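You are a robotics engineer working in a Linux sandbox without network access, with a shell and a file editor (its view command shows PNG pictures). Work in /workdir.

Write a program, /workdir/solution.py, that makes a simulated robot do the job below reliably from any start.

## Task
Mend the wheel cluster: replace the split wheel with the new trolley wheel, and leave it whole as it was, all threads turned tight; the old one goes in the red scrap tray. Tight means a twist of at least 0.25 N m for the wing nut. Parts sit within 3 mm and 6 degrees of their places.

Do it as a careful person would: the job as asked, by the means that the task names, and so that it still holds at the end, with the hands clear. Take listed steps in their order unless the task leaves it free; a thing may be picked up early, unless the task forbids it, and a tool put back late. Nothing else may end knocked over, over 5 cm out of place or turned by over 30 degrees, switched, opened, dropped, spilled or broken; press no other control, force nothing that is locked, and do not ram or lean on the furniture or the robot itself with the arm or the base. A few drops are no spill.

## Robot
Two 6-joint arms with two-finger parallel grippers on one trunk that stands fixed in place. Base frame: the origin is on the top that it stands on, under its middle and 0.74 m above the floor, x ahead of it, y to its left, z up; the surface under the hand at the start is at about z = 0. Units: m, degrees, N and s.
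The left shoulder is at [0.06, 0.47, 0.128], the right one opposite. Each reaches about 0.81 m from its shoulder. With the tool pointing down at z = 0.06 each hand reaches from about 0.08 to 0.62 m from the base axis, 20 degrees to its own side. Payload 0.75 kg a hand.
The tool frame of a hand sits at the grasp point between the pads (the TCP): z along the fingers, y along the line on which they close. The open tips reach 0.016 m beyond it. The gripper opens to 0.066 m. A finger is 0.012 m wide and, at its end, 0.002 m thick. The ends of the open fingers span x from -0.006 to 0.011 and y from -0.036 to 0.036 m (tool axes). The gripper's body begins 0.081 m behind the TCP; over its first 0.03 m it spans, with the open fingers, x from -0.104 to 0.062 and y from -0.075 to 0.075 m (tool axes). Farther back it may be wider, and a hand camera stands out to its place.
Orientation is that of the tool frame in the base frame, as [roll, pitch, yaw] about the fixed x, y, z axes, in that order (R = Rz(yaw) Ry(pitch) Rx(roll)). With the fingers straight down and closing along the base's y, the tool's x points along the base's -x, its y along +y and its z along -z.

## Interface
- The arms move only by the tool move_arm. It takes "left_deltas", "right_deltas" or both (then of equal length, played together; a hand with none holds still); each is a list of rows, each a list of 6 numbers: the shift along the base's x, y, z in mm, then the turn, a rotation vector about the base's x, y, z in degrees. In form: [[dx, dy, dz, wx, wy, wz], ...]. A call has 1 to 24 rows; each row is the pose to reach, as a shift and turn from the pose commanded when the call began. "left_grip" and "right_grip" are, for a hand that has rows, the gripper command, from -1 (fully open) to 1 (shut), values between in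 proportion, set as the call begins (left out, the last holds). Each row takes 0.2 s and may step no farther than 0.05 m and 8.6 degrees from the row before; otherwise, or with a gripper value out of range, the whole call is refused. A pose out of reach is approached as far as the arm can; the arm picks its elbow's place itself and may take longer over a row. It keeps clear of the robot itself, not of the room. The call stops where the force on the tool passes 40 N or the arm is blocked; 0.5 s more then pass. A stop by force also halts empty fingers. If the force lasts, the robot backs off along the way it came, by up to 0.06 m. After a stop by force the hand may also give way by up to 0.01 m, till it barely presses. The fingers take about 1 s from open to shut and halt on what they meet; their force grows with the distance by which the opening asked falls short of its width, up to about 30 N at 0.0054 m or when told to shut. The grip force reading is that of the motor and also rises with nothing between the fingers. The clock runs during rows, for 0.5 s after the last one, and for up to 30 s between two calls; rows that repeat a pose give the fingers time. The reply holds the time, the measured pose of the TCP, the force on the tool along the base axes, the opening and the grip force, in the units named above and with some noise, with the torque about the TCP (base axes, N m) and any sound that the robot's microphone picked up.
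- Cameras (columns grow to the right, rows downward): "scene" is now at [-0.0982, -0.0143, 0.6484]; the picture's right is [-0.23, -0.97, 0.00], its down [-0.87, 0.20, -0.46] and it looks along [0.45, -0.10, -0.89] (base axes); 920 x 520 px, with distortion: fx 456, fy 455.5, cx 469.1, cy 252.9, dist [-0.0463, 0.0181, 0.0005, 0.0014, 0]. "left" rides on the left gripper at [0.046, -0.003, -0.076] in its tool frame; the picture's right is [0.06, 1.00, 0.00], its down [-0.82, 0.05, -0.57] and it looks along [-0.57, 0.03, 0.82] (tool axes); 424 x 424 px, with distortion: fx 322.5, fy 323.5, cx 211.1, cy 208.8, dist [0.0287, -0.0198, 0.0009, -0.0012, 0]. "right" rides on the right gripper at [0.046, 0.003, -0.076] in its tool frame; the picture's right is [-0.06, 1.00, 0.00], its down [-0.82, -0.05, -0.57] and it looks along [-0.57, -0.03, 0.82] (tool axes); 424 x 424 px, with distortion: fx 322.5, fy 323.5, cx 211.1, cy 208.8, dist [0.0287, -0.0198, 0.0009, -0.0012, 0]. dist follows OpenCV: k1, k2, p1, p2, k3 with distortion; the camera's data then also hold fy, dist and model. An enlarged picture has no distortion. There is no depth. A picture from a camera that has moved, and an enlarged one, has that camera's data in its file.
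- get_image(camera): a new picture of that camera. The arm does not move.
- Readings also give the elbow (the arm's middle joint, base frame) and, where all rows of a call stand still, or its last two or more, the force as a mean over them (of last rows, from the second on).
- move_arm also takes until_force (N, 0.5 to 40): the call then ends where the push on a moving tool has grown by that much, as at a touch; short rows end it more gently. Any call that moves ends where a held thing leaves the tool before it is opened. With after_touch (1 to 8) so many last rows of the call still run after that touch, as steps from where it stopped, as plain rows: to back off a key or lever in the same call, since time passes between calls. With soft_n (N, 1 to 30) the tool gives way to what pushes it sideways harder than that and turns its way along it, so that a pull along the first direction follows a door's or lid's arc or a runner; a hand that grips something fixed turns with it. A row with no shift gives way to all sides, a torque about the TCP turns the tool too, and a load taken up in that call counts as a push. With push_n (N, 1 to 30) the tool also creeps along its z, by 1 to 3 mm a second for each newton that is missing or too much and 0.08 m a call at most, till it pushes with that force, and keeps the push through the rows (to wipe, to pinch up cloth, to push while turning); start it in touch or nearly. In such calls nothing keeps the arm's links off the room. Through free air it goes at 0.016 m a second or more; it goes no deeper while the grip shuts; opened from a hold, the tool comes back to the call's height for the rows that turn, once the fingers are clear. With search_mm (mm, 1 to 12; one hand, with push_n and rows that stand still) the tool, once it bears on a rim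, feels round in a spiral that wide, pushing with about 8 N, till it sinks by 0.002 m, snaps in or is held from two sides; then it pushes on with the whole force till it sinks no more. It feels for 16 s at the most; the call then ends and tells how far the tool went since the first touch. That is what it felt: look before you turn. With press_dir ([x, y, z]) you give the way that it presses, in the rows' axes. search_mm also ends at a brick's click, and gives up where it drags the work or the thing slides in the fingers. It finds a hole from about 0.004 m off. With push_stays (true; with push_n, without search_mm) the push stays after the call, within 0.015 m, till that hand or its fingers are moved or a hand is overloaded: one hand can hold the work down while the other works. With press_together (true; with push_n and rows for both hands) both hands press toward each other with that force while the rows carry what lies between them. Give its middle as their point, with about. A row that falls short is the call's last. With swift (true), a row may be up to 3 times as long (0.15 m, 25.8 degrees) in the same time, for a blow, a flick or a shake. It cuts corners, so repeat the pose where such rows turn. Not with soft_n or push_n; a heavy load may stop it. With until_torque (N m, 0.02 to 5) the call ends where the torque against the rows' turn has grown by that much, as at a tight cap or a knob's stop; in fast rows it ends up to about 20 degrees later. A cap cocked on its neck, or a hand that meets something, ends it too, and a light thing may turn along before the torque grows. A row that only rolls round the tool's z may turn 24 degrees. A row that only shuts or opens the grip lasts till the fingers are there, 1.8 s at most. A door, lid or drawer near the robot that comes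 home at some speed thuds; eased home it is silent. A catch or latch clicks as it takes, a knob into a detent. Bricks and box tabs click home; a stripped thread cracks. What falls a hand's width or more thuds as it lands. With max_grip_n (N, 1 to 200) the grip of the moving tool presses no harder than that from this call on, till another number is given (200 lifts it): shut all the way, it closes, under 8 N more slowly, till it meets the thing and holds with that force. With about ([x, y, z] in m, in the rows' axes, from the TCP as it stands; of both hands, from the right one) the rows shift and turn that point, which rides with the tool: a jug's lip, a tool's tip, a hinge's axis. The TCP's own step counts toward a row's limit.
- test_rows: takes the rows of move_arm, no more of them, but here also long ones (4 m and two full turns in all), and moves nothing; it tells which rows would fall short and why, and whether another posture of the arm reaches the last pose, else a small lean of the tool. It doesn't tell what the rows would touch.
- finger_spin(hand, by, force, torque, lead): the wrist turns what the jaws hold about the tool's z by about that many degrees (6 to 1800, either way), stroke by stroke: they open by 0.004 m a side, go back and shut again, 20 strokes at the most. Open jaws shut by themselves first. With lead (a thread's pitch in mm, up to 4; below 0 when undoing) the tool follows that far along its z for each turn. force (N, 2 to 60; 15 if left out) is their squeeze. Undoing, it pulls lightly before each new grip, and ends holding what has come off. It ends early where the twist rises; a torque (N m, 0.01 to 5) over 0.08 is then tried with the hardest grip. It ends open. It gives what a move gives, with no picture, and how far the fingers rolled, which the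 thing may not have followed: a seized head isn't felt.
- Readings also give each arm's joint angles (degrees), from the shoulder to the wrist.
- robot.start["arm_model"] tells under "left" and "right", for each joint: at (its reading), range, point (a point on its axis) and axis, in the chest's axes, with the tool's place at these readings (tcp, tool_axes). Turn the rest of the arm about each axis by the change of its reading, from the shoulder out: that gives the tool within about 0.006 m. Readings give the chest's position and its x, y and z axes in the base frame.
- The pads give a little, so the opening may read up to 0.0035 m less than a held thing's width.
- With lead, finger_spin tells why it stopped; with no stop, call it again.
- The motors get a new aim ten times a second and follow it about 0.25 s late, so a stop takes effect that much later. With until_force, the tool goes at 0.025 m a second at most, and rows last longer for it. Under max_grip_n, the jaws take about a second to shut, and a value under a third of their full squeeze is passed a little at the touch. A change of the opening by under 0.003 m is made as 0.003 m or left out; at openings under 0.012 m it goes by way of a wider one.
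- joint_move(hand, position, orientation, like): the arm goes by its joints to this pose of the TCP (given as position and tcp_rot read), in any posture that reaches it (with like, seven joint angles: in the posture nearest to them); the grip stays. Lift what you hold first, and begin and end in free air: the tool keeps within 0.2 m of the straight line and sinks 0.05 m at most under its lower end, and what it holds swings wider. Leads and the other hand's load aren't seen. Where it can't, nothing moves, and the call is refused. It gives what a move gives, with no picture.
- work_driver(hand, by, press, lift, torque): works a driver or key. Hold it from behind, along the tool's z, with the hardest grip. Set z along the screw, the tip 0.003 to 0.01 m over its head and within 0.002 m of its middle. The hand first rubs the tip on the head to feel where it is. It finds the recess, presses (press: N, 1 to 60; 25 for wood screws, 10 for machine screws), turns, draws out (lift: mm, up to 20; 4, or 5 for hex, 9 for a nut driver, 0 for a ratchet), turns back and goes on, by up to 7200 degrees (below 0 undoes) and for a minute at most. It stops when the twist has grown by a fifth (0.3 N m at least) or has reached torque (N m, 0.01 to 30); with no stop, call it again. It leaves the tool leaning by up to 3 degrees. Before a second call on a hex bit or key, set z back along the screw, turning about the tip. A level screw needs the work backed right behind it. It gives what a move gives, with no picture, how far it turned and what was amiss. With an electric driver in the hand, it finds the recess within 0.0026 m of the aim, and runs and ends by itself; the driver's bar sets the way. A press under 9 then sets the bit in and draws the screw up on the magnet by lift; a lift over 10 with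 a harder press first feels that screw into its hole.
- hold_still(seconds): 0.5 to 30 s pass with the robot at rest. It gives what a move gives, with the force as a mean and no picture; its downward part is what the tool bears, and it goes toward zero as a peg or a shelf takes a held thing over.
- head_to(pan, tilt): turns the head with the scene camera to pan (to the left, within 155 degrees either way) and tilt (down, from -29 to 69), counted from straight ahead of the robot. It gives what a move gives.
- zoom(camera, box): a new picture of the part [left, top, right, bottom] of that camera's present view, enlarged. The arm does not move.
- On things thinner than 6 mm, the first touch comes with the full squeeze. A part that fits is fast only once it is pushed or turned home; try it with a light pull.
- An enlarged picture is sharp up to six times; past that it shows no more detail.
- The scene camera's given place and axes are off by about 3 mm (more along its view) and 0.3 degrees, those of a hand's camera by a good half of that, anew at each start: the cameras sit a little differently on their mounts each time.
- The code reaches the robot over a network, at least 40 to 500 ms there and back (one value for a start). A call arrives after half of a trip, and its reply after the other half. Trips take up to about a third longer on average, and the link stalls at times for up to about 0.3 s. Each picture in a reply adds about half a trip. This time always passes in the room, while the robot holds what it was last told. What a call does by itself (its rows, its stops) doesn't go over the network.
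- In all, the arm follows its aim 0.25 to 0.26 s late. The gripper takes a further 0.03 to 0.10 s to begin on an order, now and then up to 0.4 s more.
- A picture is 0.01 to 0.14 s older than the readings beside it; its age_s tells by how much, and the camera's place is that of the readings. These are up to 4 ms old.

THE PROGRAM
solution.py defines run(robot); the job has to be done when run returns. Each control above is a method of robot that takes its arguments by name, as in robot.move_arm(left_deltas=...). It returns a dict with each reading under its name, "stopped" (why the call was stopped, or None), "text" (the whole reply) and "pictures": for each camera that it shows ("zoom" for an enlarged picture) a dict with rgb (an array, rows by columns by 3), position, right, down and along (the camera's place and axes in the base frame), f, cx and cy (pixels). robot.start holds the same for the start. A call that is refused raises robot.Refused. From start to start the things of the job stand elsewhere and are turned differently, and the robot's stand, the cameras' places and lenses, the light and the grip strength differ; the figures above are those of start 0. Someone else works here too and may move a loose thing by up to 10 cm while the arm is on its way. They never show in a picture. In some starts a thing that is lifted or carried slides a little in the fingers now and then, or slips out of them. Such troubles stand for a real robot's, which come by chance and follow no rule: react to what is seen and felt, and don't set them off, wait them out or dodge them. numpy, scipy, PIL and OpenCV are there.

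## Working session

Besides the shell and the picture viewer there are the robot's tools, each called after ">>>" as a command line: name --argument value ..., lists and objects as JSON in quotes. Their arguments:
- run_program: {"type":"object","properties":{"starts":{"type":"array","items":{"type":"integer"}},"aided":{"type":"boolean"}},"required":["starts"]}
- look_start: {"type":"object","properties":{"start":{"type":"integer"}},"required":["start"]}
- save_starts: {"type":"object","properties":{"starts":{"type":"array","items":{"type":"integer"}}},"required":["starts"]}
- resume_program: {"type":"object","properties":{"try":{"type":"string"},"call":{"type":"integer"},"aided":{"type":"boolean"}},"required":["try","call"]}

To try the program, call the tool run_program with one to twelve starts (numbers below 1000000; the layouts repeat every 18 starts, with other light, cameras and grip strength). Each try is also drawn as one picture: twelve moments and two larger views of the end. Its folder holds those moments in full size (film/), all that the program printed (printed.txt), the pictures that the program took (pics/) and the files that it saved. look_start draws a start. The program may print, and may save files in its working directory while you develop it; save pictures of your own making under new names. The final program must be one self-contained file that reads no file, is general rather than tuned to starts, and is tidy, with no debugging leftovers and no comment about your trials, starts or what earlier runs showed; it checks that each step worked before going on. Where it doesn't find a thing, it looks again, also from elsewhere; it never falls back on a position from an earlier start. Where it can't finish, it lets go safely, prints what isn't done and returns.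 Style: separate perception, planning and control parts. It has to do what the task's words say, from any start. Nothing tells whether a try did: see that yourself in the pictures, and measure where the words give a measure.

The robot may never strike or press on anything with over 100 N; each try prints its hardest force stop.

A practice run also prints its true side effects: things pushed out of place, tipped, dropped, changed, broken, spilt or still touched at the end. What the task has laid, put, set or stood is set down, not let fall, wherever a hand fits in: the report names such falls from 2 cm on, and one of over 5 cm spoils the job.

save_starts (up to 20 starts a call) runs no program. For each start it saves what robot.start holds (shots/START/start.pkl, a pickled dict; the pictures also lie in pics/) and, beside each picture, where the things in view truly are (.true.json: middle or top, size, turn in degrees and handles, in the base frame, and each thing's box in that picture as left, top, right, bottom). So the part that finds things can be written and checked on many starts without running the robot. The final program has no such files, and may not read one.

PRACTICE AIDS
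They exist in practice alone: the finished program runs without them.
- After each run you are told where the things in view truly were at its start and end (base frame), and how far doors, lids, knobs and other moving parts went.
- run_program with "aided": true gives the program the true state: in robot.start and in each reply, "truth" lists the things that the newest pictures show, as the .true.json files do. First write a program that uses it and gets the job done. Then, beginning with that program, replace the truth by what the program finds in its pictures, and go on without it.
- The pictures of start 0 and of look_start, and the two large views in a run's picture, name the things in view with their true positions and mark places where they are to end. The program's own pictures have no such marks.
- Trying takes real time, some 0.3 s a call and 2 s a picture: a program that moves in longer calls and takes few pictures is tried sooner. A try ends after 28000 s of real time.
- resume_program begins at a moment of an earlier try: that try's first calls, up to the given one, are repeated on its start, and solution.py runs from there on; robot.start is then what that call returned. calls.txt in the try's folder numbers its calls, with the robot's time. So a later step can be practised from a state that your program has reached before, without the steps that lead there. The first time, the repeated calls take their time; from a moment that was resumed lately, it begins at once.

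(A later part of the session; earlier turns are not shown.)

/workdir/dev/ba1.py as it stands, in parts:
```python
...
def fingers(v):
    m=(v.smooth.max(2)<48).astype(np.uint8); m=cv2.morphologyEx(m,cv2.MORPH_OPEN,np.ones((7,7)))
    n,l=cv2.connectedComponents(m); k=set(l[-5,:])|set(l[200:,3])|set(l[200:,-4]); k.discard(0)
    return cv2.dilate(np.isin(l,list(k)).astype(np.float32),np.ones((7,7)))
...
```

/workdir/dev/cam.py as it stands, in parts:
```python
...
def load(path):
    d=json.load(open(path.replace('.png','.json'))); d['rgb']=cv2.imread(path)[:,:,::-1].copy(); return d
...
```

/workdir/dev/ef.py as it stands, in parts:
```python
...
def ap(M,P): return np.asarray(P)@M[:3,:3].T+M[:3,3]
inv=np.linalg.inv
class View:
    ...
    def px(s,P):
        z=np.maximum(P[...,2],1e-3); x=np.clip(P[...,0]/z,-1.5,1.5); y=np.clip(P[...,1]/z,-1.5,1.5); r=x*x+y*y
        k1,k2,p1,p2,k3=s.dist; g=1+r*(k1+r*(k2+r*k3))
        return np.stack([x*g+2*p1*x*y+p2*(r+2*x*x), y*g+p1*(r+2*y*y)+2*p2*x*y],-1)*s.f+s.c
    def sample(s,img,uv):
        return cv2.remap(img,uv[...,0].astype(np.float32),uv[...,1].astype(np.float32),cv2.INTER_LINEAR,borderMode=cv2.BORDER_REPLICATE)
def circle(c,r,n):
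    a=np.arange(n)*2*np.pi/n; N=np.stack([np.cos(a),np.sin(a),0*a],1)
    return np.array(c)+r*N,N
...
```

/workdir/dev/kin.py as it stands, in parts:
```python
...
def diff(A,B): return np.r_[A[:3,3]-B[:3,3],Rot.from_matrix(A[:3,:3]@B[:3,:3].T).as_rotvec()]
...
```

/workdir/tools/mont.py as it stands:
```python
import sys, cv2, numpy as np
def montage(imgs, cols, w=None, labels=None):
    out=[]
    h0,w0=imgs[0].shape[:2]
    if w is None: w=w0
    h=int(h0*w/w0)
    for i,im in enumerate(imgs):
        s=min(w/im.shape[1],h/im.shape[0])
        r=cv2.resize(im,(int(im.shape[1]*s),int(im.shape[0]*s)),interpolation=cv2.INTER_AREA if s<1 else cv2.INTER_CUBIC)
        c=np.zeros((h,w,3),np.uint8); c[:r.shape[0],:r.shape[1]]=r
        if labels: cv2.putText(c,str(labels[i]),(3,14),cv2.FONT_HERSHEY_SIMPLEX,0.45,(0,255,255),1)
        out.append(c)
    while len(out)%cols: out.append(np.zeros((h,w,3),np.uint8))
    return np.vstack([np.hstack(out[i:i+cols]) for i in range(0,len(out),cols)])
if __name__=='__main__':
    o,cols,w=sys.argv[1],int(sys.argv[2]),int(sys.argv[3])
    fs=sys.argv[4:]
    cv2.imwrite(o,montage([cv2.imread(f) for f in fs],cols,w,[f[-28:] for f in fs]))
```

>>> run_program --starts '[6]'

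```text
start 6: the program ran to its end; ended at 74 s after 48 calls; force stops 0; side effects: none; picture: runs/005_start6/film.png
truly, at the start (base frame, m): trolley wheel middle [0.27, 0.013, 0.047], turned -90.0 degrees; trolley wheel middle [0.27, 0.117, 0.047], turned -90.0 degrees; trolley wheel middle [0.185, -0.141, 0.014], turned 123.0 degrees; star plate middle [0.225, 0.065, 0.073], turned -90.0 degrees; wing nut middle [0.27, 0.013, 0.075], turned -90.0 degrees; wing nut middle [0.27, 0.117, 0.075], turned -90.0 degrees; wing nut middle [0.18, 0.065, 0.075], turned -90.0 degrees; split wheel middle [0.18, 0.065, 0.047], turned -90.0 degrees; red scrap tray top [0.304, -0.303, 0.004], turned -90.0 degrees; scrap tray middle [0.304, -0.303, 0.015], turned -90.0 degrees; wheel cluster leaflet middle [0.561, 0.029, 0.133], turned -89.0 degrees
truly, at the end (base frame, m): trolley wheel middle [0.27, 0.013, 0.047], turned -90.0 degrees; trolley wheel middle [0.27, 0.117, 0.047], turned -90.0 degrees; trolley wheel middle [0.185, -0.141, 0.014], turned 123.0 degrees; star plate middle [0.225, 0.065, 0.073], turned -90.0 degrees; wing nut middle [0.27, 0.013, 0.075], turned -90.0 degrees; wing nut middle [0.27, 0.117, 0.075], turned -90.0 degrees; wing nut middle [0.18, 0.065, 0.075], turned -90.0 degrees; split wheel middle [0.18, 0.065, 0.047], turned -90.0 degrees; red scrap tray top [0.304, -0.303, 0.004], turned -90.0 degrees; scrap tray middle [0.304, -0.303, 0.015], turned -90.0 degrees; wheel cluster leaflet middle [0.561, 0.029, 0.133], turned -89.0 degrees
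01 -0.06  0.04 -0.02  0.08] mm [ 0.12 -0.31  0.39]
d [ 0.02  0.16  0.99 -0.04 -1.06 -0.08] err [-0.01  0.12 -0.15  0.    0.03  0.09] mm [ 0.32 -0.51 -0.11]

d [ 1.04 -4.9   6.69  0.   -1.79  0.94] err [ 0.09  0.02  0.18 -0.04 -0.11  0.09] mm [-0.62  0.18 -1.1 ]
d [-0.09 -0.02 -0.18  0.04  0.11 -0.09] err [-0.06 -0.02  0.08  0.09 -0.03 -0.07] mm [-0.02  0.28 -0.3 ]
d [ 0.06  0.02 -0.08 -0.09  0.03  0.07] err [ 0.01 -0.01  0.03 -0.13  0.03  0.03] mm [ 0.28  0.38 -0.1 ]
d [-0.01  0.01 -0.03  0.13 -0.03 -0.03] err [-0.01 -0.04  0.02 -0.    0.02 -0.01] mm [-0.02  0.18  0.2 ]
d [ 0.01  0.24  0.86  0.   -1.11  0.01] err [-0.02  0.09 -0.22  0.06  0.26 -0.03] mm [-0.02 -0.12  0.5 ]

d [ 0.18  2.2  -1.78 -0.06 -0.55  0.19] err [ 0.   -0.12  0.13 -0.02 -0.23  0.01] mm [ 0.11 -0.14  0.22]
d [-0.    0.12 -0.13  0.02  0.23 -0.01] err [ 0.01  0.01 -0.02 -0.06 -0.12  0.02] mm [ 0.31 -0.44  0.02]
d [-0.01 -0.01  0.02  0.06  0.12 -0.02] err [ 0.01  0.01 -0.04 -0.06 -0.1   0.02] mm [ 0.31 -0.44  0.12]
d [-0.01 -0.01  0.04  0.06  0.1  -0.02] err [ 0.   -0.03  0.01 -0.06 -0.12  0.01] mm [ 0.31 -0.24  0.12]
d [-0.    0.26  0.82  0.06 -0.95 -0.01] err [ 0.04 -0.18  0.22 -0.08  0.15 -0.05] mm [-0.59  1.46  0.22]

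d [ 0.2  -1.89 -1.33  0.08  3.03  0.29] err [ 0.07  0.19 -0.08  0.25  0.1  -0.07] mm [-1.18 -0.59 -0.93]
d [-0.07 -0.19  0.08 -0.25 -0.1   0.07] err [-0.06  0.04  0.03 -0.13 -0.01  0.16] mm [ 0.82  0.41 -0.43]
d [ 0.06 -0.04 -0.03  0.13  0.01 -0.16] err [-0.06  0.02  0.05 -0.   -0.07 -0.06] mm [ 0.42  0.11 -0.43]
d [ 0.06 -0.02 -0.05  0.    0.07  0.06] err [-0.03  0.01 -0.12  0.04  0.02 -0.03] mm [ 0.22 -0.39  0.57]
d [ 0.03  0.18  1.01 -0.04 -1.1   0.03] err [ 0.01  0.19 -0.33 -0.    0.15  0.01] mm [ 0.32 -0.99  0.37]
[ 0.09 -1.36 -0.19 -0.04 -0.04  0.09] [0.17 1.13 0.45 0.05 0.13 0.18]

d [ -0.93   1.1   -1.96  -0.06   0.89 -90.92] err [ 0.08  0.16 -0.17 -0.02  0.32  0.18] mm [-0.6  0.1 -0.3]
d [-0.08 -0.16  0.17  0.02 -0.32 -0.18] err [-0.08  0.06 -0.05 -0.06 -0.14  0.03] mm [ 1.  -0.4 -0.2]
d [ 0.08 -0.06  0.05  0.06  0.14 -0.03] err [ 0.23 -0.08  0.11 -0.15 -0.2   0.15] mm [-1.  -0.6  0. ]

d [ -0.23   0.06  -0.09   0.12   0.14 -90.15] err [ 0.1  -0.04  0.02 -0.09 -0.02  0.11] mm [-0.4 -0.1  0.2]
d [-0.1   0.04 -0.02  0.09  0.02 -0.11] err [-0.06 -0.02 -0.01  0.04 -0.06 -0.07] mm [ 0.4 -0.1  0.2]
d [ 0.06  0.02  0.01 -0.04  0.06  0.07] err [ 0.   -0.04  0.03  0.04 -0.09 -0.  ] mm [-0.1 -0.2  0.1]
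[-0.02 -1.39 -0.16  0.05  0.01 -0.01] [0.14 1.11 0.42 0.08 0.1  0.22]
```

```bash
cd /workdir; head -36 runs/005*/printed.txt
```

```text
3.4 [0.2221, 0.0791, 0.1431] [177.8, -0.8, 180.0] [5.9, -12.0, 1.7]
after jm [ 0.17 -2.46  0.24  0.1  -0.12  0.17]

d [ 0.04 -0.88  0.1   0.1  -1.56  0.04] err [-0.04  0.78  0.05  0.13 -0.35 -0.06] mm [ 0.31 -1.17 -6.08]
d [ 0.04 -0.78 -0.05 -0.13  0.35  0.06] err [-0.05  0.48 -0.13  0.09 -0.31  0.24] mm [ 0.71 -1.67 -2.88]
d [ 0.05 -0.48  0.13 -0.09  0.31 -0.24] err [-0.08  0.31 -0.03  0.15 -0.11 -0.01] mm [ 0.31 -0.57 -2.18]
d [ 0.08 -0.31  0.03 -0.15  0.11  0.01] err [-0.05  0.01 -0.05 -0.06 -0.09  0.06] mm [ 0.71 -0.27  0.22]
d [ 0.05  0.22  0.89  0.06 -0.98 -0.06] err [-0.03  0.29  0.35  0.23  0.1  -0.28] mm [-1.29  1.53 -3.98]

d [ 1.25 -4.54  0.45 -0.23  3.34  1.51] err [-0.26  0.13 -0.05  0.13 -0.14 -0.28] mm [ 1.6  -0.22 -0.71]
d [ 0.26 -0.13  0.05 -0.13  0.14  0.28] err [-0.05 -0.05 -0.03 -0.09  0.04 -0.03] mm [0.6  0.28 0.49]
d [ 0.05  0.05  0.03  0.09 -0.04  0.03] err [ 0.14  0.24 -0.1   0.06 -0.01  0.13] mm [-0.9  -1.02 -1.21]
d [-0.14 -0.24  0.1  -0.06  0.01 -0.13] err [-0.06 -0.31  0.06 -0.08 -0.11 -0.05] mm [0.6  0.38 1.89]
d [ 0.06  0.49  0.85  0.08 -0.99  0.05] err [ 0.06  0.08 -0.17 -0.02 -0.13  0.07] mm [ 0.1  -1.32  0.29]

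d [-1.78  1.37 -1.31  0.02  0.16 -1.78] err [ 0.01  0.36 -0.21 -0.12  0.13  0.03] mm [ 0.54 -0.51 -1.55]
d [-0.01 -0.36  0.21  0.12 -0.13 -0.03] err [ 0.04  0.05 -0.12  0.    0.07  0.04] mm [-0.16 -0.41  0.25]
d [-0.04 -0.05  0.12 -0.   -0.07 -0.04] err [-0.08 -0.12  0.08  0.04 -0.05 -0.09] mm [0.34 0.39 0.45]
d [ 0.08  0.12 -0.08 -0.04  0.05  0.09] err [-0.05 -0.13  0.09 -0.    0.04 -0.05] mm [0.14 0.69 0.45]
d [ 0.05  0.32  0.8   0.   -1.12  0.05] err [-0.05  0.29 -0.31  0.01  0.24 -0.05] mm [ 0.54 -0.51 -0.55]

d [-1.06  0.19  0.98 -0.01 -1.39 -1.05] err [ 0.1   0.24 -0.2   0.05  0.09  0.09] mm [-0.54 -0.98 -0.77]
d [-0.1  -0.24  0.2  -0.05 -0.09 -0.09] err [ 0.09 -0.22  0.33 -0.01 -0.33  0.09] mm [-0.74  0.12 -0.07]
d [-0.09  0.22 -0.33  0.01  0.33 -0.09] err [ 0.07 -0.06 -0.06  0.    0.12  0.07] mm [-0.54 -0.08  0.73]
d [-0.07  0.06  0.06 -0.   -0.12 -0.07] err [ 0.01 -0.03  0.09 -0.04  0.03  0.02] mm [-0.14  0.52 -0.27]
d [-0.01  0.27  0.74  0.04 -1.1  -0.02] err [ 0.02 -0.02 -0.04  0.04 -0.03  0.11] mm [-0.14 -0.38  0.33]

d [ 1.21  2.41 -7.97 -0.04  5.64  1.12] err [-0.17 -0.02 -0.03  0.05  0.18 -0.18] mm [0.82 0.89 0.29]
d [ 0.17  0.02  0.03 -0.05 -0.18  0.18] err [-0.07 -0.06 -0.03  0.09  0.13 -0.08] mm [0.02 0.39 0.59]
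d [ 0.07  0.06  0.03 -0.09 -0.13  0.08] err [ 0.08 -0.03 -0.03 -0.11 -0.2   0.09] mm [ 0.12 -0.81  0.39]
d [-0.08  0.03  0.03  0.11  0.2  -0.09] err [-0.02 -0.01 -0.06  0.04 -0.02  0.08] mm [ 0.12 -0.31  0.39]
d [ 0.02  0.16  0.99 -0.04 -1.06 -0.08] err [-0.01  0.12 -0.15  0.    0.03  0.09] mm [ 0.32 -0.51 -0.11]

d [ 1.04 -4.9   6.69  0.   -1.79  0.94] err [ 0.09  0.02  0.18 -0.04 -0.11  0.09] mm [-0.62  0.18 -1.1 ]
d [-0.09 -0.02 -0.18  0.04  0.11 -0.09] err [-0.06 -0.02  0.08  0.09 -0.03 -0.07] mm [-0.02  0.28 -0.3 ]
d [ 0.06  0.02 -0.08 -0.09  0.03  0.07] err [ 0.01 -0.01  0.03 -0.13  0.03  0.03] mm [ 0.28  0.38 -0.1 ]
```

```bash
cd /workdir; cat > dev/rect.py <<'E'
import sys; sys.path.insert(0,'/workdir/dev'); sys.path.insert(0,'/workdir/tools')
from ba1 import *
cal=pickle.load(open('dev/cal003.pkl','rb'))
vs=[]
for n,k,o in log:
    if 'left_opening' in o: last=o
    if n=='get_image' and 'left' in o['pictures'] and last['left_opening']>.06: vs.append(View(o['pictures']['left']))
    if n=='zoom': vz=View(o['pictures']['zoom'])
def rect(v,M,o,ex,ey,xr,yr,s):
    xs=np.arange(*xr,1/s); ys=np.arange(*yr,1/s)[::-1]; X,Y=np.meshgrid(xs,ys)
    P=np.array(o)+(X[...,None]*np.array(ex)+Y[...,None]*np.array(ey))/1000
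    im=v.sample(v.rgb,v.px(ap(M,P)))[:,:,::-1]; im=(255*(im/255)**.7).astype(np.uint8).copy()
    for x in range(int(np.ceil(xr[0]/5))*5,xr[1],5):
        for y in range(int(np.ceil(yr[0]/5))*5,yr[1],5): cv2.circle(im,(int((x-xr[0])*s),int((yr[1]-y)*s)-1),2 if x%10==0 and y%10==0 else 1,(0,255,255) if x and y else (0,0,255),-1)
    return im
if __name__=='__main__':
    a=rect(vs[3],inv(cal[3][3])@C,(0,0,.065),(0,1,0),(-1,0,0),(-40,40),(-25,80),9)
    b=rect(vs[2],inv(cal[2][3])@C,(.03,.052,.065),(0,1,0),(0,0,1),(-25,25),(-5,25),15.75)
    c=rect(vs[5],inv(cal[5][3])@C,(.03,.052,.076),(0,1,0),(-1,0,0),(-25,25),(-15,15),15.75)
    r=np.vstack([b,c])[:a.shape[0]]
    cv2.imwrite('view/a.png',np.hstack([a[:r.shape[0]],r]))
E
python3 dev/rect.py
```

```text
(no output)
```

View /workdir/view/a.png

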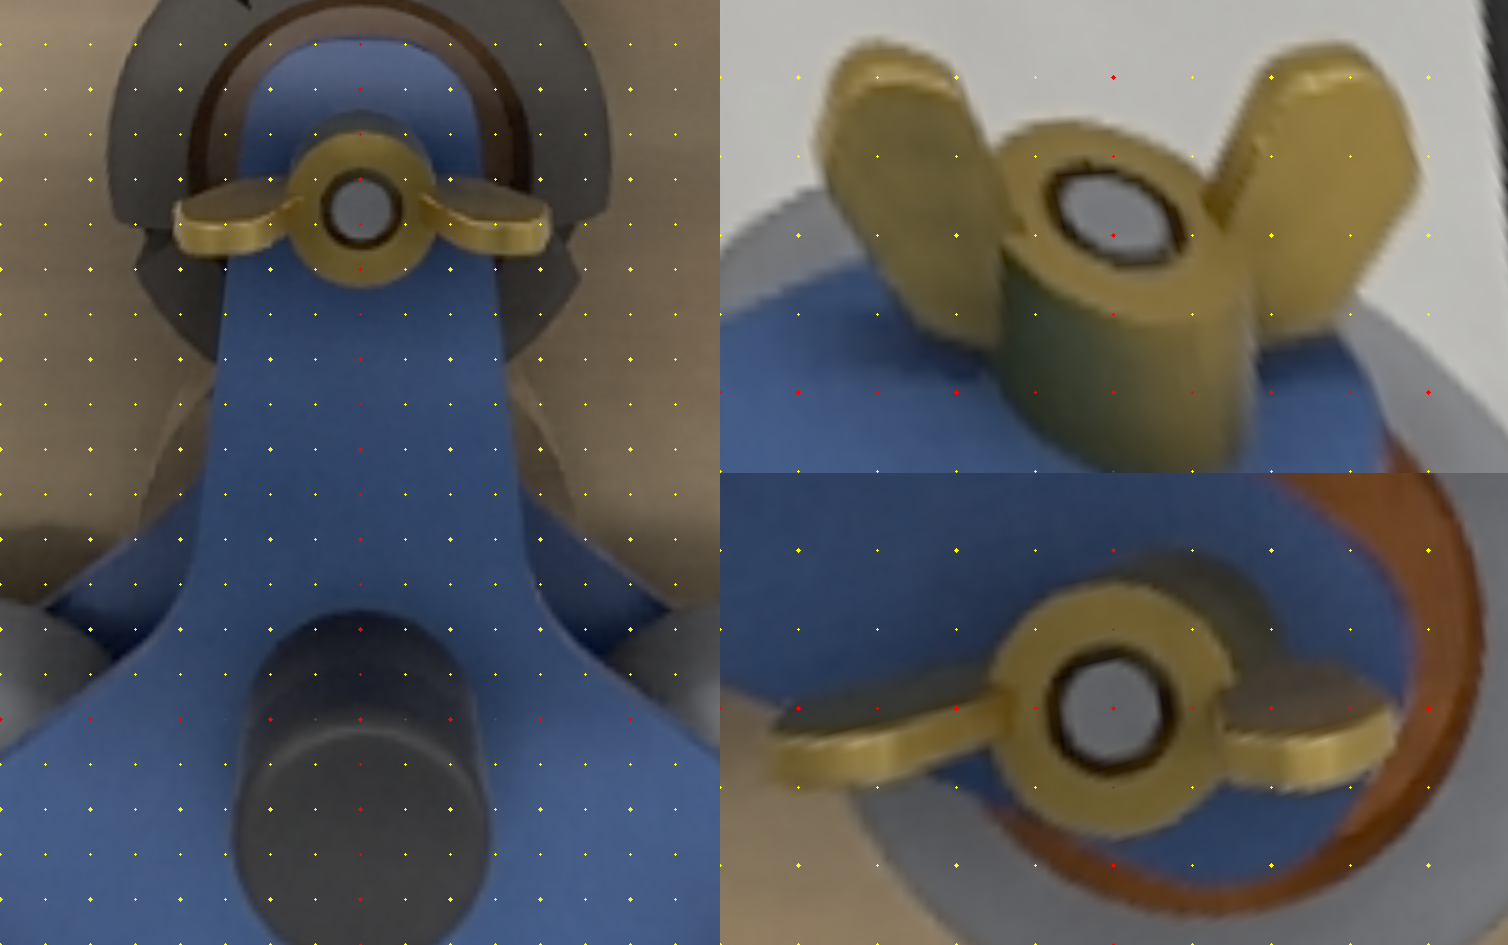

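```bash
mkdir -p /workdir/src; cd /workdir; cat > src/a_geometry.py <<'E'
"""Mend the wheel cluster: exchange the split wheel for the new one.

The wing nuts and the star plate are taken off and laid on the table, the split wheel goes to
the scrap tray, the new wheel goes on its axle, and plate and nuts are put back and tightened.

Parts of this file:
  geometry     rigid frames
  part models  the shapes of the parts, as stacks of convex solids
  perception   fits those shapes to the edges in a picture; finds things on the table
  arm model    kinematics, and the calibration of true against read poses
  planning     which arm, which heading of the hand, where to lay things down
  control      friction-compensated motion of one arm
  the job      the steps, each with its check

Lengths are in metres and angles in degrees, unless a name says otherwise.
"""
import itertools
from collections import namedtuple

import cv2
import numpy as np
from scipy.optimize import least_squares
from scipy.spatial.transform import Rotation

MM = 1e-3
inv = np.linalg.inv
norm = np.linalg.norm


class Trouble(Exception):
    """A step could not be done."""


# ======================================================================== geometry

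def frame(rotation=None, origin=(0, 0, 0)):
    pose = np.eye(4)
    if rotation is not None:
        pose[:3, :3] = rotation
    pose[:3, 3] = origin
    return pose


def level(x=0.0, y=0.0, z=0.0, yaw=0.0):
    """An upright frame."""
    c, s = np.cos(np.radians(yaw)), np.sin(np.radians(yaw))
    return frame([[c, -s, 0], [s, c, 0], [0, 0, 1]], (x, y, z))


def rotation_by(vector):
    """The rotation matrix of a rotation vector in radians."""
    return cv2.Rodrigues(np.asarray(vector, float))[0]


def nudge(step):
    """The frame of a 6-vector: a shift and a rotation vector in radians."""
    return frame(rotation_by(step[3:]), step[:3])


def gap(goal, pose):
    """The shift and the rotation vector (radians) from pose to goal, in their parent's axes."""
    turn = Rotation.from_matrix(goal[:3, :3] @ pose[:3, :3].T).as_rotvec()
    return np.r_[goal[:3, 3] - pose[:3, 3], turn]


def carry(pose, points):
    return np.asarray(points) @ pose[:3, :3].T + pose[:3, 3]


def raised(pose, height):
    return level(z=height) @ pose


def heading(pose):
    return np.degrees(np.arctan2(pose[1, 0], pose[0, 0]))


def bearing(vector):
    return np.degrees(np.arctan2(vector[1], vector[0]))


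def lean(pose):
    """The angle between a frame's z and the vertical."""
    return np.degrees(np.arccos(np.clip(pose[2, 2], -1, 1)))


def upright(pose):
    return level(*pose[:3, 3], heading(pose))


def wrap(angle, period=360.0):
    return (angle + period / 2) % period - period / 2


def spread(shift_mm, turn_deg):
    """Standard deviations of a pose as a 6-vector, from one or three numbers of each kind."""
    return np.r_[np.ones(3) * shift_mm * MM, np.radians(np.ones(3) * turn_deg)]


def pointing_down(place, yaw):
    """A tool pose with the fingers down and the hand's camera on the side that yaw names."""
    return level(*place, yaw) @ np.diag([1.0, -1.0, -1.0, 1.0])
E
cat > src/b_parts.py <<'E'


# ===================================================================== part models
# A shape is a list of convex solids, those that hide others first. A solid's tone is how it
# should look (warmth, lightness); only solids marked as traced have edges that are fitted.

Solid = namedtuple("Solid", "points tone traced")

TONES = {
    "table": (0.0, 0.0), "wood": (0.20, -0.08), "blue": (-0.32, -0.16), "brass": (0.36, -0.12),
    "steel": (0.0, -0.02), "tyre": (-0.04, -0.10), "orange": (0.48, -0.12),
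    "worn tyre": (0.02, -0.26), "worn hub": (0.22, -0.26), "black": (0.0, -0.36),
    "bore": (0.22, -0.40), "red": (0.36, -0.18),
}

STUD_CIRCLE = 0.060
STUD_BEARINGS = (180.0, 60.0, -60.0)
STUD_TOP = 0.076
BOARD_HALF = np.array([0.090, 0.100])
WHEEL_SEAT, WHEEL_RADIUS, WHEEL_HEIGHT = 0.033, 0.030, 0.028
PLATE_SEAT, PLATE_RADIUS, KNOB_WIDTH = 0.062, 0.076, 0.024
NUT_SEAT, NUT_SPAN, NUT_HUB = 0.065, 0.038, 0.016
TRAY_HALF, TRAY_FLOOR, TRAY_RIM = 0.065, 0.004, 0.030
FINGER_REACH, FULL_OPENING = 0.0165, 0.066


def solid(points_mm, tone, traced=True):
    return Solid(np.asarray(points_mm, float) * MM, np.array(TONES[tone]), traced)


def lathe(profile_mm, tone, traced=True, at=(0, 0)):
    """A solid of revolution from (radius, height) pairs."""
    angles = np.linspace(0, 2 * np.pi, 48, endpoint=False)
    return solid([(at[0] + r * np.cos(a), at[1] + r * np.sin(a), z)
                  for r, z in profile_mm for a in angles], tone, traced)


def moved(shape, pose):
    return [part._replace(points=carry(pose, part.points)) for part in shape]


def backdrop(shape):
    """The shape as something that only hides or lies behind what is fitted."""
    return [part._replace(traced=False) for part in shape]


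def stud_frame(index, z=0.0):
    """The frame of an axle in the cluster's frame, with x pointing outward."""
    return level(yaw=STUD_BEARINGS[index]) @ level(x=STUD_CIRCLE, z=z)


def nut_shape(on_stud=False):
    """The wing nut; the origin is under its hub and the wings lie along y."""
    wing = [(7, 3.5), (13.2, 4.5), (18.8, 13.5), (19, 15), (17.6, 18.4), (15.6, 19.9), (13.4, 20),
            (11, 18.6), (7, 11)]
    shape = [solid([(x, side * r, z) for r, z in wing for x in (-1.4, 1.4)], "brass")
             for side in (1, -1)]
    if on_stud:
        shape.append(lathe([(3, 11.1)], "steel"))
    return shape + [lathe([(4.1, 11)], "bore"), lathe([(8, 0), (8, 11)], "brass")]


def plate_shape(holes=True):
    """The star plate; the origin is under its knob and its holes lie at STUD_BEARINGS."""
    edge = [(8, 19.8), (66, 12.9), (70, 11.6), (73, 9.2), (75, 5.8), (75.7, 2.5)]
    arm = solid([(x, side * y, z) for x, y in edge for side in (1, -1) for z in (0, 3)], "blue")
    shape = [lathe([(12, 3), (12, 19), (10.5, 21)], "black")]
    for index in range(3 if holes else 0):
        shape += moved([lathe([(3.6, 3)], "black", False)], stud_frame(index))
    shape.append(lathe([(26, 0), (26, 3)], "blue", False))
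    for angle in STUD_BEARINGS:
        shape += moved([arm], level(yaw=angle))
    return shape


def wheel_shape(split=False):
    """A wheel; the origin is under its bore."""
    hub, tyre = ("worn hub", "worn tyre") if split else ("orange", "tyre")
    profile = [(25, 1.5), (28.6, 3.6), (30, 7), (30, 21), (28.6, 24.4), (25, 26.5)]
    return [lathe([(6.0, 27.2)], "bore"), lathe([(10.5, 28)], hub, False),
            lathe([(20, 26.4)], hub), lathe(profile, tyre, not split)]


def board_shape():
    """The board with the carrier on it; the origin is on the table under the carrier's middle."""
    x, y = BOARD_HALF / MM
    ticks = np.linspace(-1, 1, 9)
    rim = [(x * s, y * t) for s in (1, -1) for t in ticks] + [(x * t, y * s) for s in (1, -1) for t in ticks]
    carrier = backdrop(moved(plate_shape(holes=False)[1:], level(z=0.029)))
    screws = [lathe([(3.4, 14.8)], "steel", at=(78 * s, 88 * t)) for s in (1, -1) for t in (1, -1)]
    return carrier + screws + [solid([(a, b, z) for a, b in rim for z in (1, 12)], "wood")]


def finger_shape(opening):
    """Both fingers in the tool's frame, as the hand's camera sees them."""
    half, tip = opening / 2 / MM, FINGER_REACH / MM
    shape = []
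    for side in (1, -1):
        blade = [(x, side * (half + out), tip - back) for back in (0, 62)
                 for x in (8.8 + 0.25 * back, -1.4 - 0.169 * back) for out in (0, 1 + 0.24 * back)]
        knuckle = [(x, side * (half + out), z) for x in (-12, 28) for out in (1, 40) for z in (-50, -62)]
        shape += [solid(knuckle, "black", False), solid(blade, "black")]
    return shape
E
cat > src/c_perception.py <<'E'


# ====================================================================== perception

Edges = namedtuple("Edges", "points normals cues")
Fit = namedtuple("Fit", "pose covariance support count")


class Picture:
    """An undistorted picture with the maps that edges are sought in."""

    def __init__(self, data):
        self.focal = np.array([data["f"], data.get("fy", data["f"])], float)
        self.centre = np.array([data["cx"], data["cy"]], float)
        rgb = np.asarray(data["rgb"], np.float32)
        self.height, self.width = rgb.shape[:2]
        if data.get("dist") is not None:
            lens = np.array([[self.focal[0], 0, self.centre[0]],
                             [0, self.focal[1], self.centre[1]], [0, 0, 1]])
            maps = cv2.initUndistortRectifyMap(lens, np.array(data["dist"], float), None, lens,
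                                               (self.width, self.height), cv2.CV_32FC1)
            rgb = cv2.remap(rgb, *maps, cv2.INTER_LINEAR, borderMode=cv2.BORDER_REPLICATE)
        axes = Rotation.from_matrix(np.column_stack([data["right"], data["down"], data["along"]]))
        self.pose = frame(axes.as_matrix(), data["position"])
        self.rgb = cv2.GaussianBlur(rgb, (0, 0), 0.6)
        total = self.rgb.sum(2) + 25
        self.tones = np.dstack([(self.rgb[..., 0] - self.rgb[..., 2]) / total, 0.2 * np.log(total)])

    def pixels(self, points):
        """Where points that are given in the camera's frame lie in the picture."""
        return points[..., :2] / np.maximum(points[..., 2:], 1e-3) * self.focal + self.centre

    def project(self, points):
        return self.pixels(carry(inv(self.pose), points))

    def holds(self, pixels, margin=3):
        return ((pixels > margin) & (pixels < [self.width - 1 - margin, self.height - 1 - margin])).all(-1)

    def on_plane(self, pixel, z):
        ray = self.pose[:3, :3] @ np.r_[(np.asarray(pixel) - self.centre) / self.focal, 1]
        return self.pose[:3, 3] + ray * (z - self.pose[2, 3]) / ray[2]

    def scale_at(self, point):
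        """Pixels per metre."""
        return self.focal[0] / norm(point - self.pose[:3, 3])


def sample(image, pixels):
    pixels = np.asarray(pixels, np.float32)
    return cv2.remap(image, pixels[..., 0], pixels[..., 1], cv2.INTER_LINEAR,
                     borderMode=cv2.BORDER_REPLICATE)


def draw(picture, solids):
    """A map of which solid shows in each pixel (-1: none), and the solids' outlines."""
    labels = np.full((picture.height, picture.width), -1, np.int16)
    to_camera, outlines = inv(picture.pose), {}
    for index in reversed(range(len(solids))):
        seen = carry(to_camera, solids[index].points)
        ahead = seen[:, 2] > 0.012
        if ahead.sum() < 3:
            continue
        pixels = picture.pixels(seen[ahead])
        hull = cv2.convexHull(pixels.astype(np.float32), returnPoints=False).ravel()
        cv2.fillConvexPoly(labels, np.round(pixels[hull] * 16).astype(np.int32), index, shift=4)
        outlines[index] = solids[index].points[ahead][hull], pixels[hull]
    return labels, outlines


def visible_edges(picture, shape, pose, front=(), behind=(), spacing=4.0):
    """Points along the outlines of the shape that should show, in the shape's own frame."""
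    solids = backdrop(front) + moved(shape, pose) + backdrop(behind)
    labels, outlines = draw(picture, solids)
    tones = np.array([part.tone for part in solids] + [TONES["table"]])
    found = [(np.zeros((0, 3)), np.zeros((0, 2)), np.zeros((0, 2)))]
    for index, (corners, pixels) in outlines.items():
        if not solids[index].traced:
            continue
        sides = np.roll(pixels, -1, 0) - pixels
        lengths = np.clip(norm(sides, axis=1), 1e-6, 400)
        ends = np.cumsum(lengths)
        count = int(np.clip(ends[-1] / spacing, 12, 400))
        along = (np.arange(count) + 0.5) * ends[-1] / count
        side = np.searchsorted(ends, along)
        share = 1 - (ends[side] - along) / lengths[side]
        points = corners[side] + share[:, None] * (np.roll(corners, -1, 0) - corners)[side]
        spots = picture.project(points)
        normals = sides[side][:, ::-1] * [1, -1]
        normals /= norm(normals, axis=1, keepdims=True) + 1e-9
        keep = picture.holds(spots, 4)
        points, spots, normals = points[keep], spots[keep], normals[keep]
        inner, outer, clear = (labels[tuple(np.round(spots + d * normals).astype(int).T[::-1])]
                               for d in (-1.2, 1.7, 3.4))
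        cues = tones[index] - tones[outer]
        keep = ((inner == index) & ((outer > index) | (outer < 0)) & ((clear > index) | (clear < 0))
                & (norm(cues, axis=1) > 0.075))
        found.append((points[keep], normals[keep], cues[keep]))
    points, normals, cues = (np.vstack(column) for column in zip(*found))
    return Edges(carry(inv(pose), points), normals, cues)


def edge_strength(step, cues):
    """How much of the expected step in tone there is, from -1 to 1."""
    size = norm(cues, axis=-1)
    return np.clip((step * cues).sum(-1) / size / (0.05 + 0.2 * size), -1, 1)


def find_edges(picture, edges, pose, reach):
    """Each point's nearest edge of the expected kind along its normal, and whether it has one."""
    spots = picture.project(carry(pose, edges.points))

    def profile(image, offsets):
        return sample(image, spots[:, None] + offsets[..., None] * edges.normals[:, None])

    offsets = np.arange(-reach - 1.5, reach + 1.6, 0.5)
    tones = profile(picture.tones, offsets[None])
    steps, offsets = tones[:, :-6] - tones[:, 6:], offsets[3:-3]
    size = norm(edges.cues, axis=1)[:, None]
    score = np.minimum((steps * edges.cues[:, None]).sum(-1) / size, 1.2 * size)
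    best = np.argmax(score * np.exp(-0.5 * (offsets / reach) ** 2), axis=1)
    good = edge_strength(steps[np.arange(len(best)), best], edges.cues) > 0.35
    fine = np.arange(-2, 2.1, 0.5)
    colours = profile(picture.rgb, offsets[best][:, None] + fine)
    ramp = (colours * (colours[:, :1] - colours[:, -1:])).sum(2)
    weights = np.maximum(-np.diff(ramp), 0) ** 2
    shift = offsets[best] + weights @ (fine[:-1] + 0.25) / (weights.sum(1) + 1e-9)
    return spots + shift[:, None] * edges.normals, good


def refine(picture, shape, pose, prior, sigma, front=(), behind=(), reaches=(7, 5, 3, 2, 2)):
    """Fit a shape's pose to the picture's edges. sigma is the prior's spread in its own axes."""
    covariance, errors, good = np.diag(sigma ** 2), np.zeros(0), np.zeros(0, bool)
    for reach in reaches:
        edges = visible_edges(picture, shape, pose, front, behind)
        if len(edges.points) < 12:
            return Fit(pose, covariance, 0.0, 0)
        targets, good = find_edges(picture, edges, pose, reach)
        for _ in range(4):
            to_camera = inv(picture.pose) @ pose
            seen = carry(to_camera, edges.points)
            errors = ((targets - picture.pixels(seen)) * edges.normals).sum(1)
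            pull = edges.normals * picture.focal / seen[:, 2:]
            pull = np.c_[pull, -(pull * seen[:, :2]).sum(1) / seen[:, 2]] @ to_camera[:3, :3]
            slopes = np.c_[pull, np.cross(edges.points, pull)]
            noise = 0.45 * reach
            weights = good / (1 + (errors / (0.3 * reach)) ** 2) / noise ** 2
            covariance = inv(slopes.T @ (slopes * weights[:, None]) + np.diag(sigma ** -2.0))
            off_prior = gap(inv(prior) @ pose, np.eye(4))
            pose = pose @ nudge(covariance @ (slopes.T @ (weights * errors) - off_prior / sigma ** 2))
    matched = good & (np.abs(errors) < 1.2)
    return Fit(pose, covariance, matched.mean(), int(matched.sum()))


def rough_poses(picture, shape, guesses, reach, front=(), behind=(), keep=3):
    """Slide each guess over the picture by up to reach (metres); return the best matches."""
    scale = picture.scale_at(guesses[0][:3, 3])
    stride = max(2.0, reach * scale / 28)
    blurred = cv2.GaussianBlur(picture.tones, (0, 0), 0.7 * stride)
    slope = np.stack(np.gradient(blurred, axis=(1, 0)), axis=2) * -2.5 * stride
    ticks = np.arange(-np.ceil(reach * scale / stride), np.ceil(reach * scale / stride) + 1) * stride
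    shifts = np.stack(np.meshgrid(ticks, ticks), -1).reshape(-1, 2)
    matches = []
    for guess in guesses:
        edges = visible_edges(picture, shape, guess, front, behind)
        edges = Edges(*(column[::1 + len(column) // 160] for column in edges))
        if len(edges.points) < 12:
            continue
        points = carry(guess, edges.points)
        spots = np.round(picture.project(points)[None] + shifts[:, None]).astype(int)
        inside = picture.holds(spots, 0)
        spots[~inside] = 0
        steps = (slope[spots[..., 1], spots[..., 0]] * edges.normals[..., None]).sum(2)
        scores = (edge_strength(steps, edges.cues) * inside).mean(1)
        depth = np.median(carry(inv(picture.pose), points)[:, 2])
        for _ in range(2):
            best = shifts[np.argmax(scores)]
            shift = picture.pose[:3, :2] @ (best / picture.focal) * depth
            matches.append((scores.max(), frame(origin=shift) @ guess))
            scores[norm(shifts - best, axis=1) < 4 * stride] = -1
    return [pose for _, pose in sorted(matches, key=lambda match: -match[0])[:keep]]


def locate(picture, shape, prior, sigma, reach, turns=(0,), front=(), behind=(), keep=3):
    """Search for a shape round a prior pose, also turned about its z; return the best fit."""
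    guesses = [prior @ level(yaw=turn) for turn in turns]
    fits = [Fit(prior, np.diag(sigma ** 2), 0.0, 0)]
    for start in rough_poses(picture, shape, guesses, reach, front, behind, keep):
        anchor = min(guesses, key=lambda guess: norm(gap(guess, start)[3:]))
        fits.append(refine(picture, shape, start, anchor, sigma, front, behind))
    return max(fits, key=lambda fit: fit.count * fit.support)
E
cat > src/d_arm_model.py <<'E'


# ======================================================================= arm model

class Chain:
    """The nominal kinematics of an arm: the poses that its readings and commands speak of."""

    def __init__(self, start, hand):
        model = start["arm_model"][hand]
        self.used = [i for i, (low, high) in enumerate(model["range"]) if low < high]
        chest = frame(np.transpose(start["chest axes"]), start["chest position"])
        self.rest = np.array(model["at"])[self.used]
        self.limits = np.array(model["range"])[self.used]
        self.points = carry(chest, np.array(model["point"])[self.used])
        axes = np.array(model["axis"])[self.used] @ chest[:3, :3].T
        self.axes = axes / norm(axes, axis=1, keepdims=True)
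        tool_axes = Rotation.from_matrix(np.transpose(model["tool_axes"])).as_matrix()
        self.tool = chest @ frame(tool_axes, model["tcp"])
        self.shoulder = self.points[1]

    def links(self, joints):
        """The tool's pose, and a point on each joint's axis and its direction."""
        pose, points, axes = np.eye(4), [], []
        for point, axis, turn in zip(self.points, self.axes, np.radians(joints - self.rest)):
            points.append(carry(pose, point))
            axes.append(pose[:3, :3] @ axis)
            rotation = rotation_by(axis * turn)
            pose = pose @ frame(rotation, point - rotation @ point)
        return pose @ self.tool, np.array(points), np.array(axes)

    def pose(self, joints):
        return self.links(joints)[0]

    def jacobian(self, joints):
        pose, points, axes = self.links(joints)
        return np.vstack([np.cross(axes, pose[:3, 3] - points).T, axes.T])

    def levers(self, joints):
        """How far the weight of the arm hangs out from the shoulder and from the elbow."""
        _, points, _ = self.links(joints)
        upper, fore = points[2] - points[1], points[4] - points[2]
        outward = (upper + fore)[:2] / norm((upper + fore)[:2])
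        return np.array([1.7 * upper[:2] @ outward + fore[:2] @ outward, fore[:2] @ outward])

    def solve(self, goal, joints, forward=None):
        """The joints near the given ones that put the tool at goal, or as near as it gets."""
        joints = np.array(joints, float)
        for _ in range(40):
            error = gap(goal, (forward or self.pose)(joints))
            if norm(error) < 1e-5:
                break
            jacobian = self.jacobian(joints)
            step = np.degrees(np.linalg.solve(jacobian.T @ jacobian + 1e-5 * np.eye(6), jacobian.T @ error))
            joints += step / max(1, np.abs(step[:5]).max() / 20)
            joints[2] = max(joints[2], self.limits[2, 0] + 2)
        return joints


class Calibration:
    """Where the tool and its camera truly are for given joint readings.

    The unknowns are six joint offsets, the flex of shoulder and elbow, the place of the arm's
    foot and the camera's place on its mount. They are fitted to views of the cluster, whose
    frame thereby becomes the world's, and to views of the fingers.
    """

    SIGMA = np.r_[np.radians([3, 3, 3, 4, 4, 3, 1.5, 1.5]), spread(8, 0.2), spread(2, 0.3)]

    def __init__(self, chain, mount):
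        self.chain, self.given_mount = chain, mount
        self.values = np.zeros(len(self.SIGMA))
        self.views, self.finger_views = [], []

    def tool(self, joints, values=None):
        values = self.values if values is None else values
        offsets = values[:6].copy()
        offsets[1:3] += values[6:8] * self.chain.levers(joints)
        return nudge(values[8:14]) @ self.chain.pose(joints + np.degrees(offsets))

    def mount(self, values=None):
        return nudge((self.values if values is None else values)[14:]) @ self.given_mount

    def camera(self, joints, values=None):
        return self.tool(joints, values) @ self.mount(values)

    def add_view(self, joints, seen, covariance, cluster):
        """seen: the cluster's pose in the camera's frame."""
        floor = np.diag(spread(0.2, 0.06) ** 2)
        self.views.append((joints, seen, np.linalg.cholesky(inv(covariance + floor)).T, cluster))
        self._solve()

    def add_fingers(self, seen, covariance):
        """seen: the tool's pose in the camera's frame."""
        floor = np.diag(spread(0.3, 0.4) ** 2)
        self.finger_views.append((seen, np.linalg.cholesky(inv(covariance + floor)).T))
        self._solve()

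    def _solve(self):
        def misfit(scaled):
            values = scaled * self.SIGMA
            rows = [scaled]
            for joints, seen, weight, cluster in self.views:
                rows.append(weight @ gap(inv(self.camera(joints, values) @ seen) @ cluster, np.eye(4)))
            for seen, weight in self.finger_views:
                rows.append(weight @ gap(self.mount(values) @ seen, np.eye(4)))
            return np.concatenate(rows)

        result = least_squares(misfit, self.values / self.SIGMA, max_nfev=4)
        self.values = result.x * self.SIGMA
E
cat > dev/dbg.py <<'E'
import sys,glob,pickle; sys.path.insert(0,'/workdir/tools')
from mont import montage
import numpy as np
np.set_printoptions(precision=2,suppress=True,linewidth=190)
def load_src(upto='z'):
    g={}
    for f in sorted(glob.glob('/workdir/src/*.py')):
        if f.split('/')[-1][0]<=upto: exec(compile(open(f).read(),f,'exec'),g)
    return g
def overlay(g,pic,shape,pose,front=(),behind=(),sc=2,img=None):
    import cv2
    if img is None: img=cv2.resize((255*(pic.rgb[:,:,::-1]/255)**.75).astype(np.uint8),None,fx=sc,fy=sc,interpolation=cv2.INTER_CUBIC)
    e=g['visible_edges'](pic,shape,pose,front,behind)
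    if len(e.points)==0: return img
    t,good=g['find_edges'](pic,e,pose,2); uv=pic.project(g['carry'](pose,e.points)); ok=good&(np.abs(((t-uv)*e.normals).sum(1))<1.2)
    for u,o in zip(uv,ok): cv2.circle(img,(int((u[0]+.5)*sc*8-4),int((u[1]+.5)*sc*8-4)),7,(0,255,0) if o else (0,0,255),-1,cv2.LINE_AA,3)
    return img
def views(run,cam='left'):
    log=pickle.load(open(glob.glob(f'/workdir/runs/{run}*/log.pkl')[0],'rb')); out=[]
    for n,k,o in log:
        if 'left_opening' in o: last=o
        if n=='get_image' and cam in o['pictures']: out.append((o['pictures'][cam],last))
    return log[0][2],out
E
cat > dev/t1.py <<'E'
import sys,time; sys.path.insert(0,'/workdir/dev')
from dbg import *
g=load_src('d'); globals().update(g)
st,vs=views('003'); ch=Chain(st,'left')
def rp(o,h): return frame(Rotation.from_euler('xyz',o[h+'_tcp_rot'],degrees=True).as_matrix(),o[h+'_position'])
cal=Calibration(ch,inv(rp(st,'left'))@Picture(st['pictures']['left']).pose)
C=level(.24,.065)
shape=[]
for i in range(3): shape+=moved(nut_shape(True),level(*stud_frame(i,NUT_SEAT)[:3,3]))
shape+=moved(plate_shape(False),level(z=PLATE_SEAT))
for i in range(3): shape+=moved(wheel_shape(i==0),stud_frame(i,WHEEL_SEAT))
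shape+=board_shape(); ims=[]
for d,o in vs:
    pic=Picture(d); q=ch.solve(rp(o,'left'),np.array(o['left_joint angles'])[ch.used]); pic.pose=cal.camera(q); tool=cal.tool(q)
    t=time.time()
    if o['left_opening']>.06 and not cal.finger_views:
        f=locate(pic,finger_shape(.066),tool,spread(2,.3),.006); cal.add_fingers(inv(pic.pose)@f.pose,f.covariance); print('fingers',f.support,f.count,cal.mount()[:3,3]*1000); pic.pose=cal.camera(q); tool=cal.tool(q)
    front=moved(finger_shape(o['left_opening']),tool)
    f=locate(pic,shape,C,spread(20,5),.045,(-6,0,6),front)
    t1=time.time()-t
    ims.append(overlay(g,pic,finger_shape(o['left_opening']),tool,img=overlay(g,pic,shape,f.pose,front)))
    e=gap(f.pose,C); cal.add_view(q,inv(pic.pose)@f.pose,f.covariance,C)
    print('%.2f %d'%(f.support,f.count),e[:3]*1000,np.degrees(e[3:]),'sd',np.sqrt(np.diag(f.covariance))[:3]*1000,'t %.2f %.2f'%(t1,time.time()-t))
print(np.degrees(cal.values[:8]),cal.values[8:11]*1000,cal.mount()[:3,3]*1000)
cv2.imwrite('view/a.png',montage([ims[i] for i in (0,2,3,4,9,14)],3,660))
E
python3 dev/t1.py
```

```text
fingers 0.9523809523809523 220 [ 47.28  -4.51 -74.42]
0.93 478 [-24.67 -15.09  -1.98] [-3.91  4.45  3.22] sd [0.12 0.06 0.14] t 0.44 0.49
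0.93 512 [ 0.08  0.6  -0.14] [ 0.08 -0.11 -0.07] sd [0.11 0.06 0.1 ] t 0.38 0.45
0.86 514 [ 0.18 -0.59  0.31] [-0.1  -0.37 -0.04] sd [0.12 0.06 0.09] t 0.64 0.85
0.85 323 [-0.07 -0.1  -0.15] [-0.02 -0.16  0.08] sd [0.12 0.08 0.11] t 0.43 0.55
0.85 274 [-0.44  0.2  -0.66] [-0.03  0.37  0.11] sd [0.15 0.07 0.13] t 0.31 0.47
0.85 282 [-0.54  0.28 -0.55] [0.06 0.42 0.05] sd [0.16 0.07 0.13] t 0.29 0.43
0.92 516 [0.03 0.15 0.22] [ 0.03 -0.11  0.05] sd [0.11 0.06 0.1 ] t 0.34 0.51
0.94 510 [-0.53 -0.14  0.31] [ 0.2   0.51 -0.05] sd [0.06 0.06 0.09] t 0.32 0.56
0.94 620 [ 0.21 -0.06 -0.18] [-0.11 -0.05 -0.13] sd [0.05 0.05 0.08] t 0.34 0.60
0.93 638 [ 0.32 -0.36  0.15] [ 0.   -0.17  0.  ] sd [0.06 0.06 0.09] t 0.35 0.66
0.93 607 [-0.51 -0.64 -0.78] [-0.23 -0.01 -0.11] sd [0.06 0.05 0.09] t 0.33 0.65
0.93 626 [-0.17 -0.36  0.03] [-0.08 -0.01 -0.06] sd [0.06 0.05 0.08] t 0.33 0.59
0.92 691 [0.03 0.09 0.32] [ 0.02  0.04 -0.04] sd [0.05 0.05 0.08] t 0.34 0.71
0.93 529 [ 0.18  0.02 -0.07] [ 0.01 -0.06  0.05] sd [0.11 0.06 0.09] t 0.33 0.64
0.92 559 [-0.31 -0.2   0.14] [-0.08  0.19  0.06] sd [0.06 0.05 0.08] t 0.34 0.69
0.93 532 [ 0.16  0.12 -0.05] [0.04 0.22 0.05] sd [0.05 0.08 0.09] t 0.37 0.81
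0.91 579 [-0.29 -0.34  0.51] [-0.17  0.09  0.07] sd [0.06 0.07 0.1 ] t 0.34 0.83
[ 1.34 -0.17  0.27 -4.95  2.1  -1.79  0.1  -0.57] [ 5.03 -3.79 -3.48] [ 47.42  -4.92 -74.39]
```

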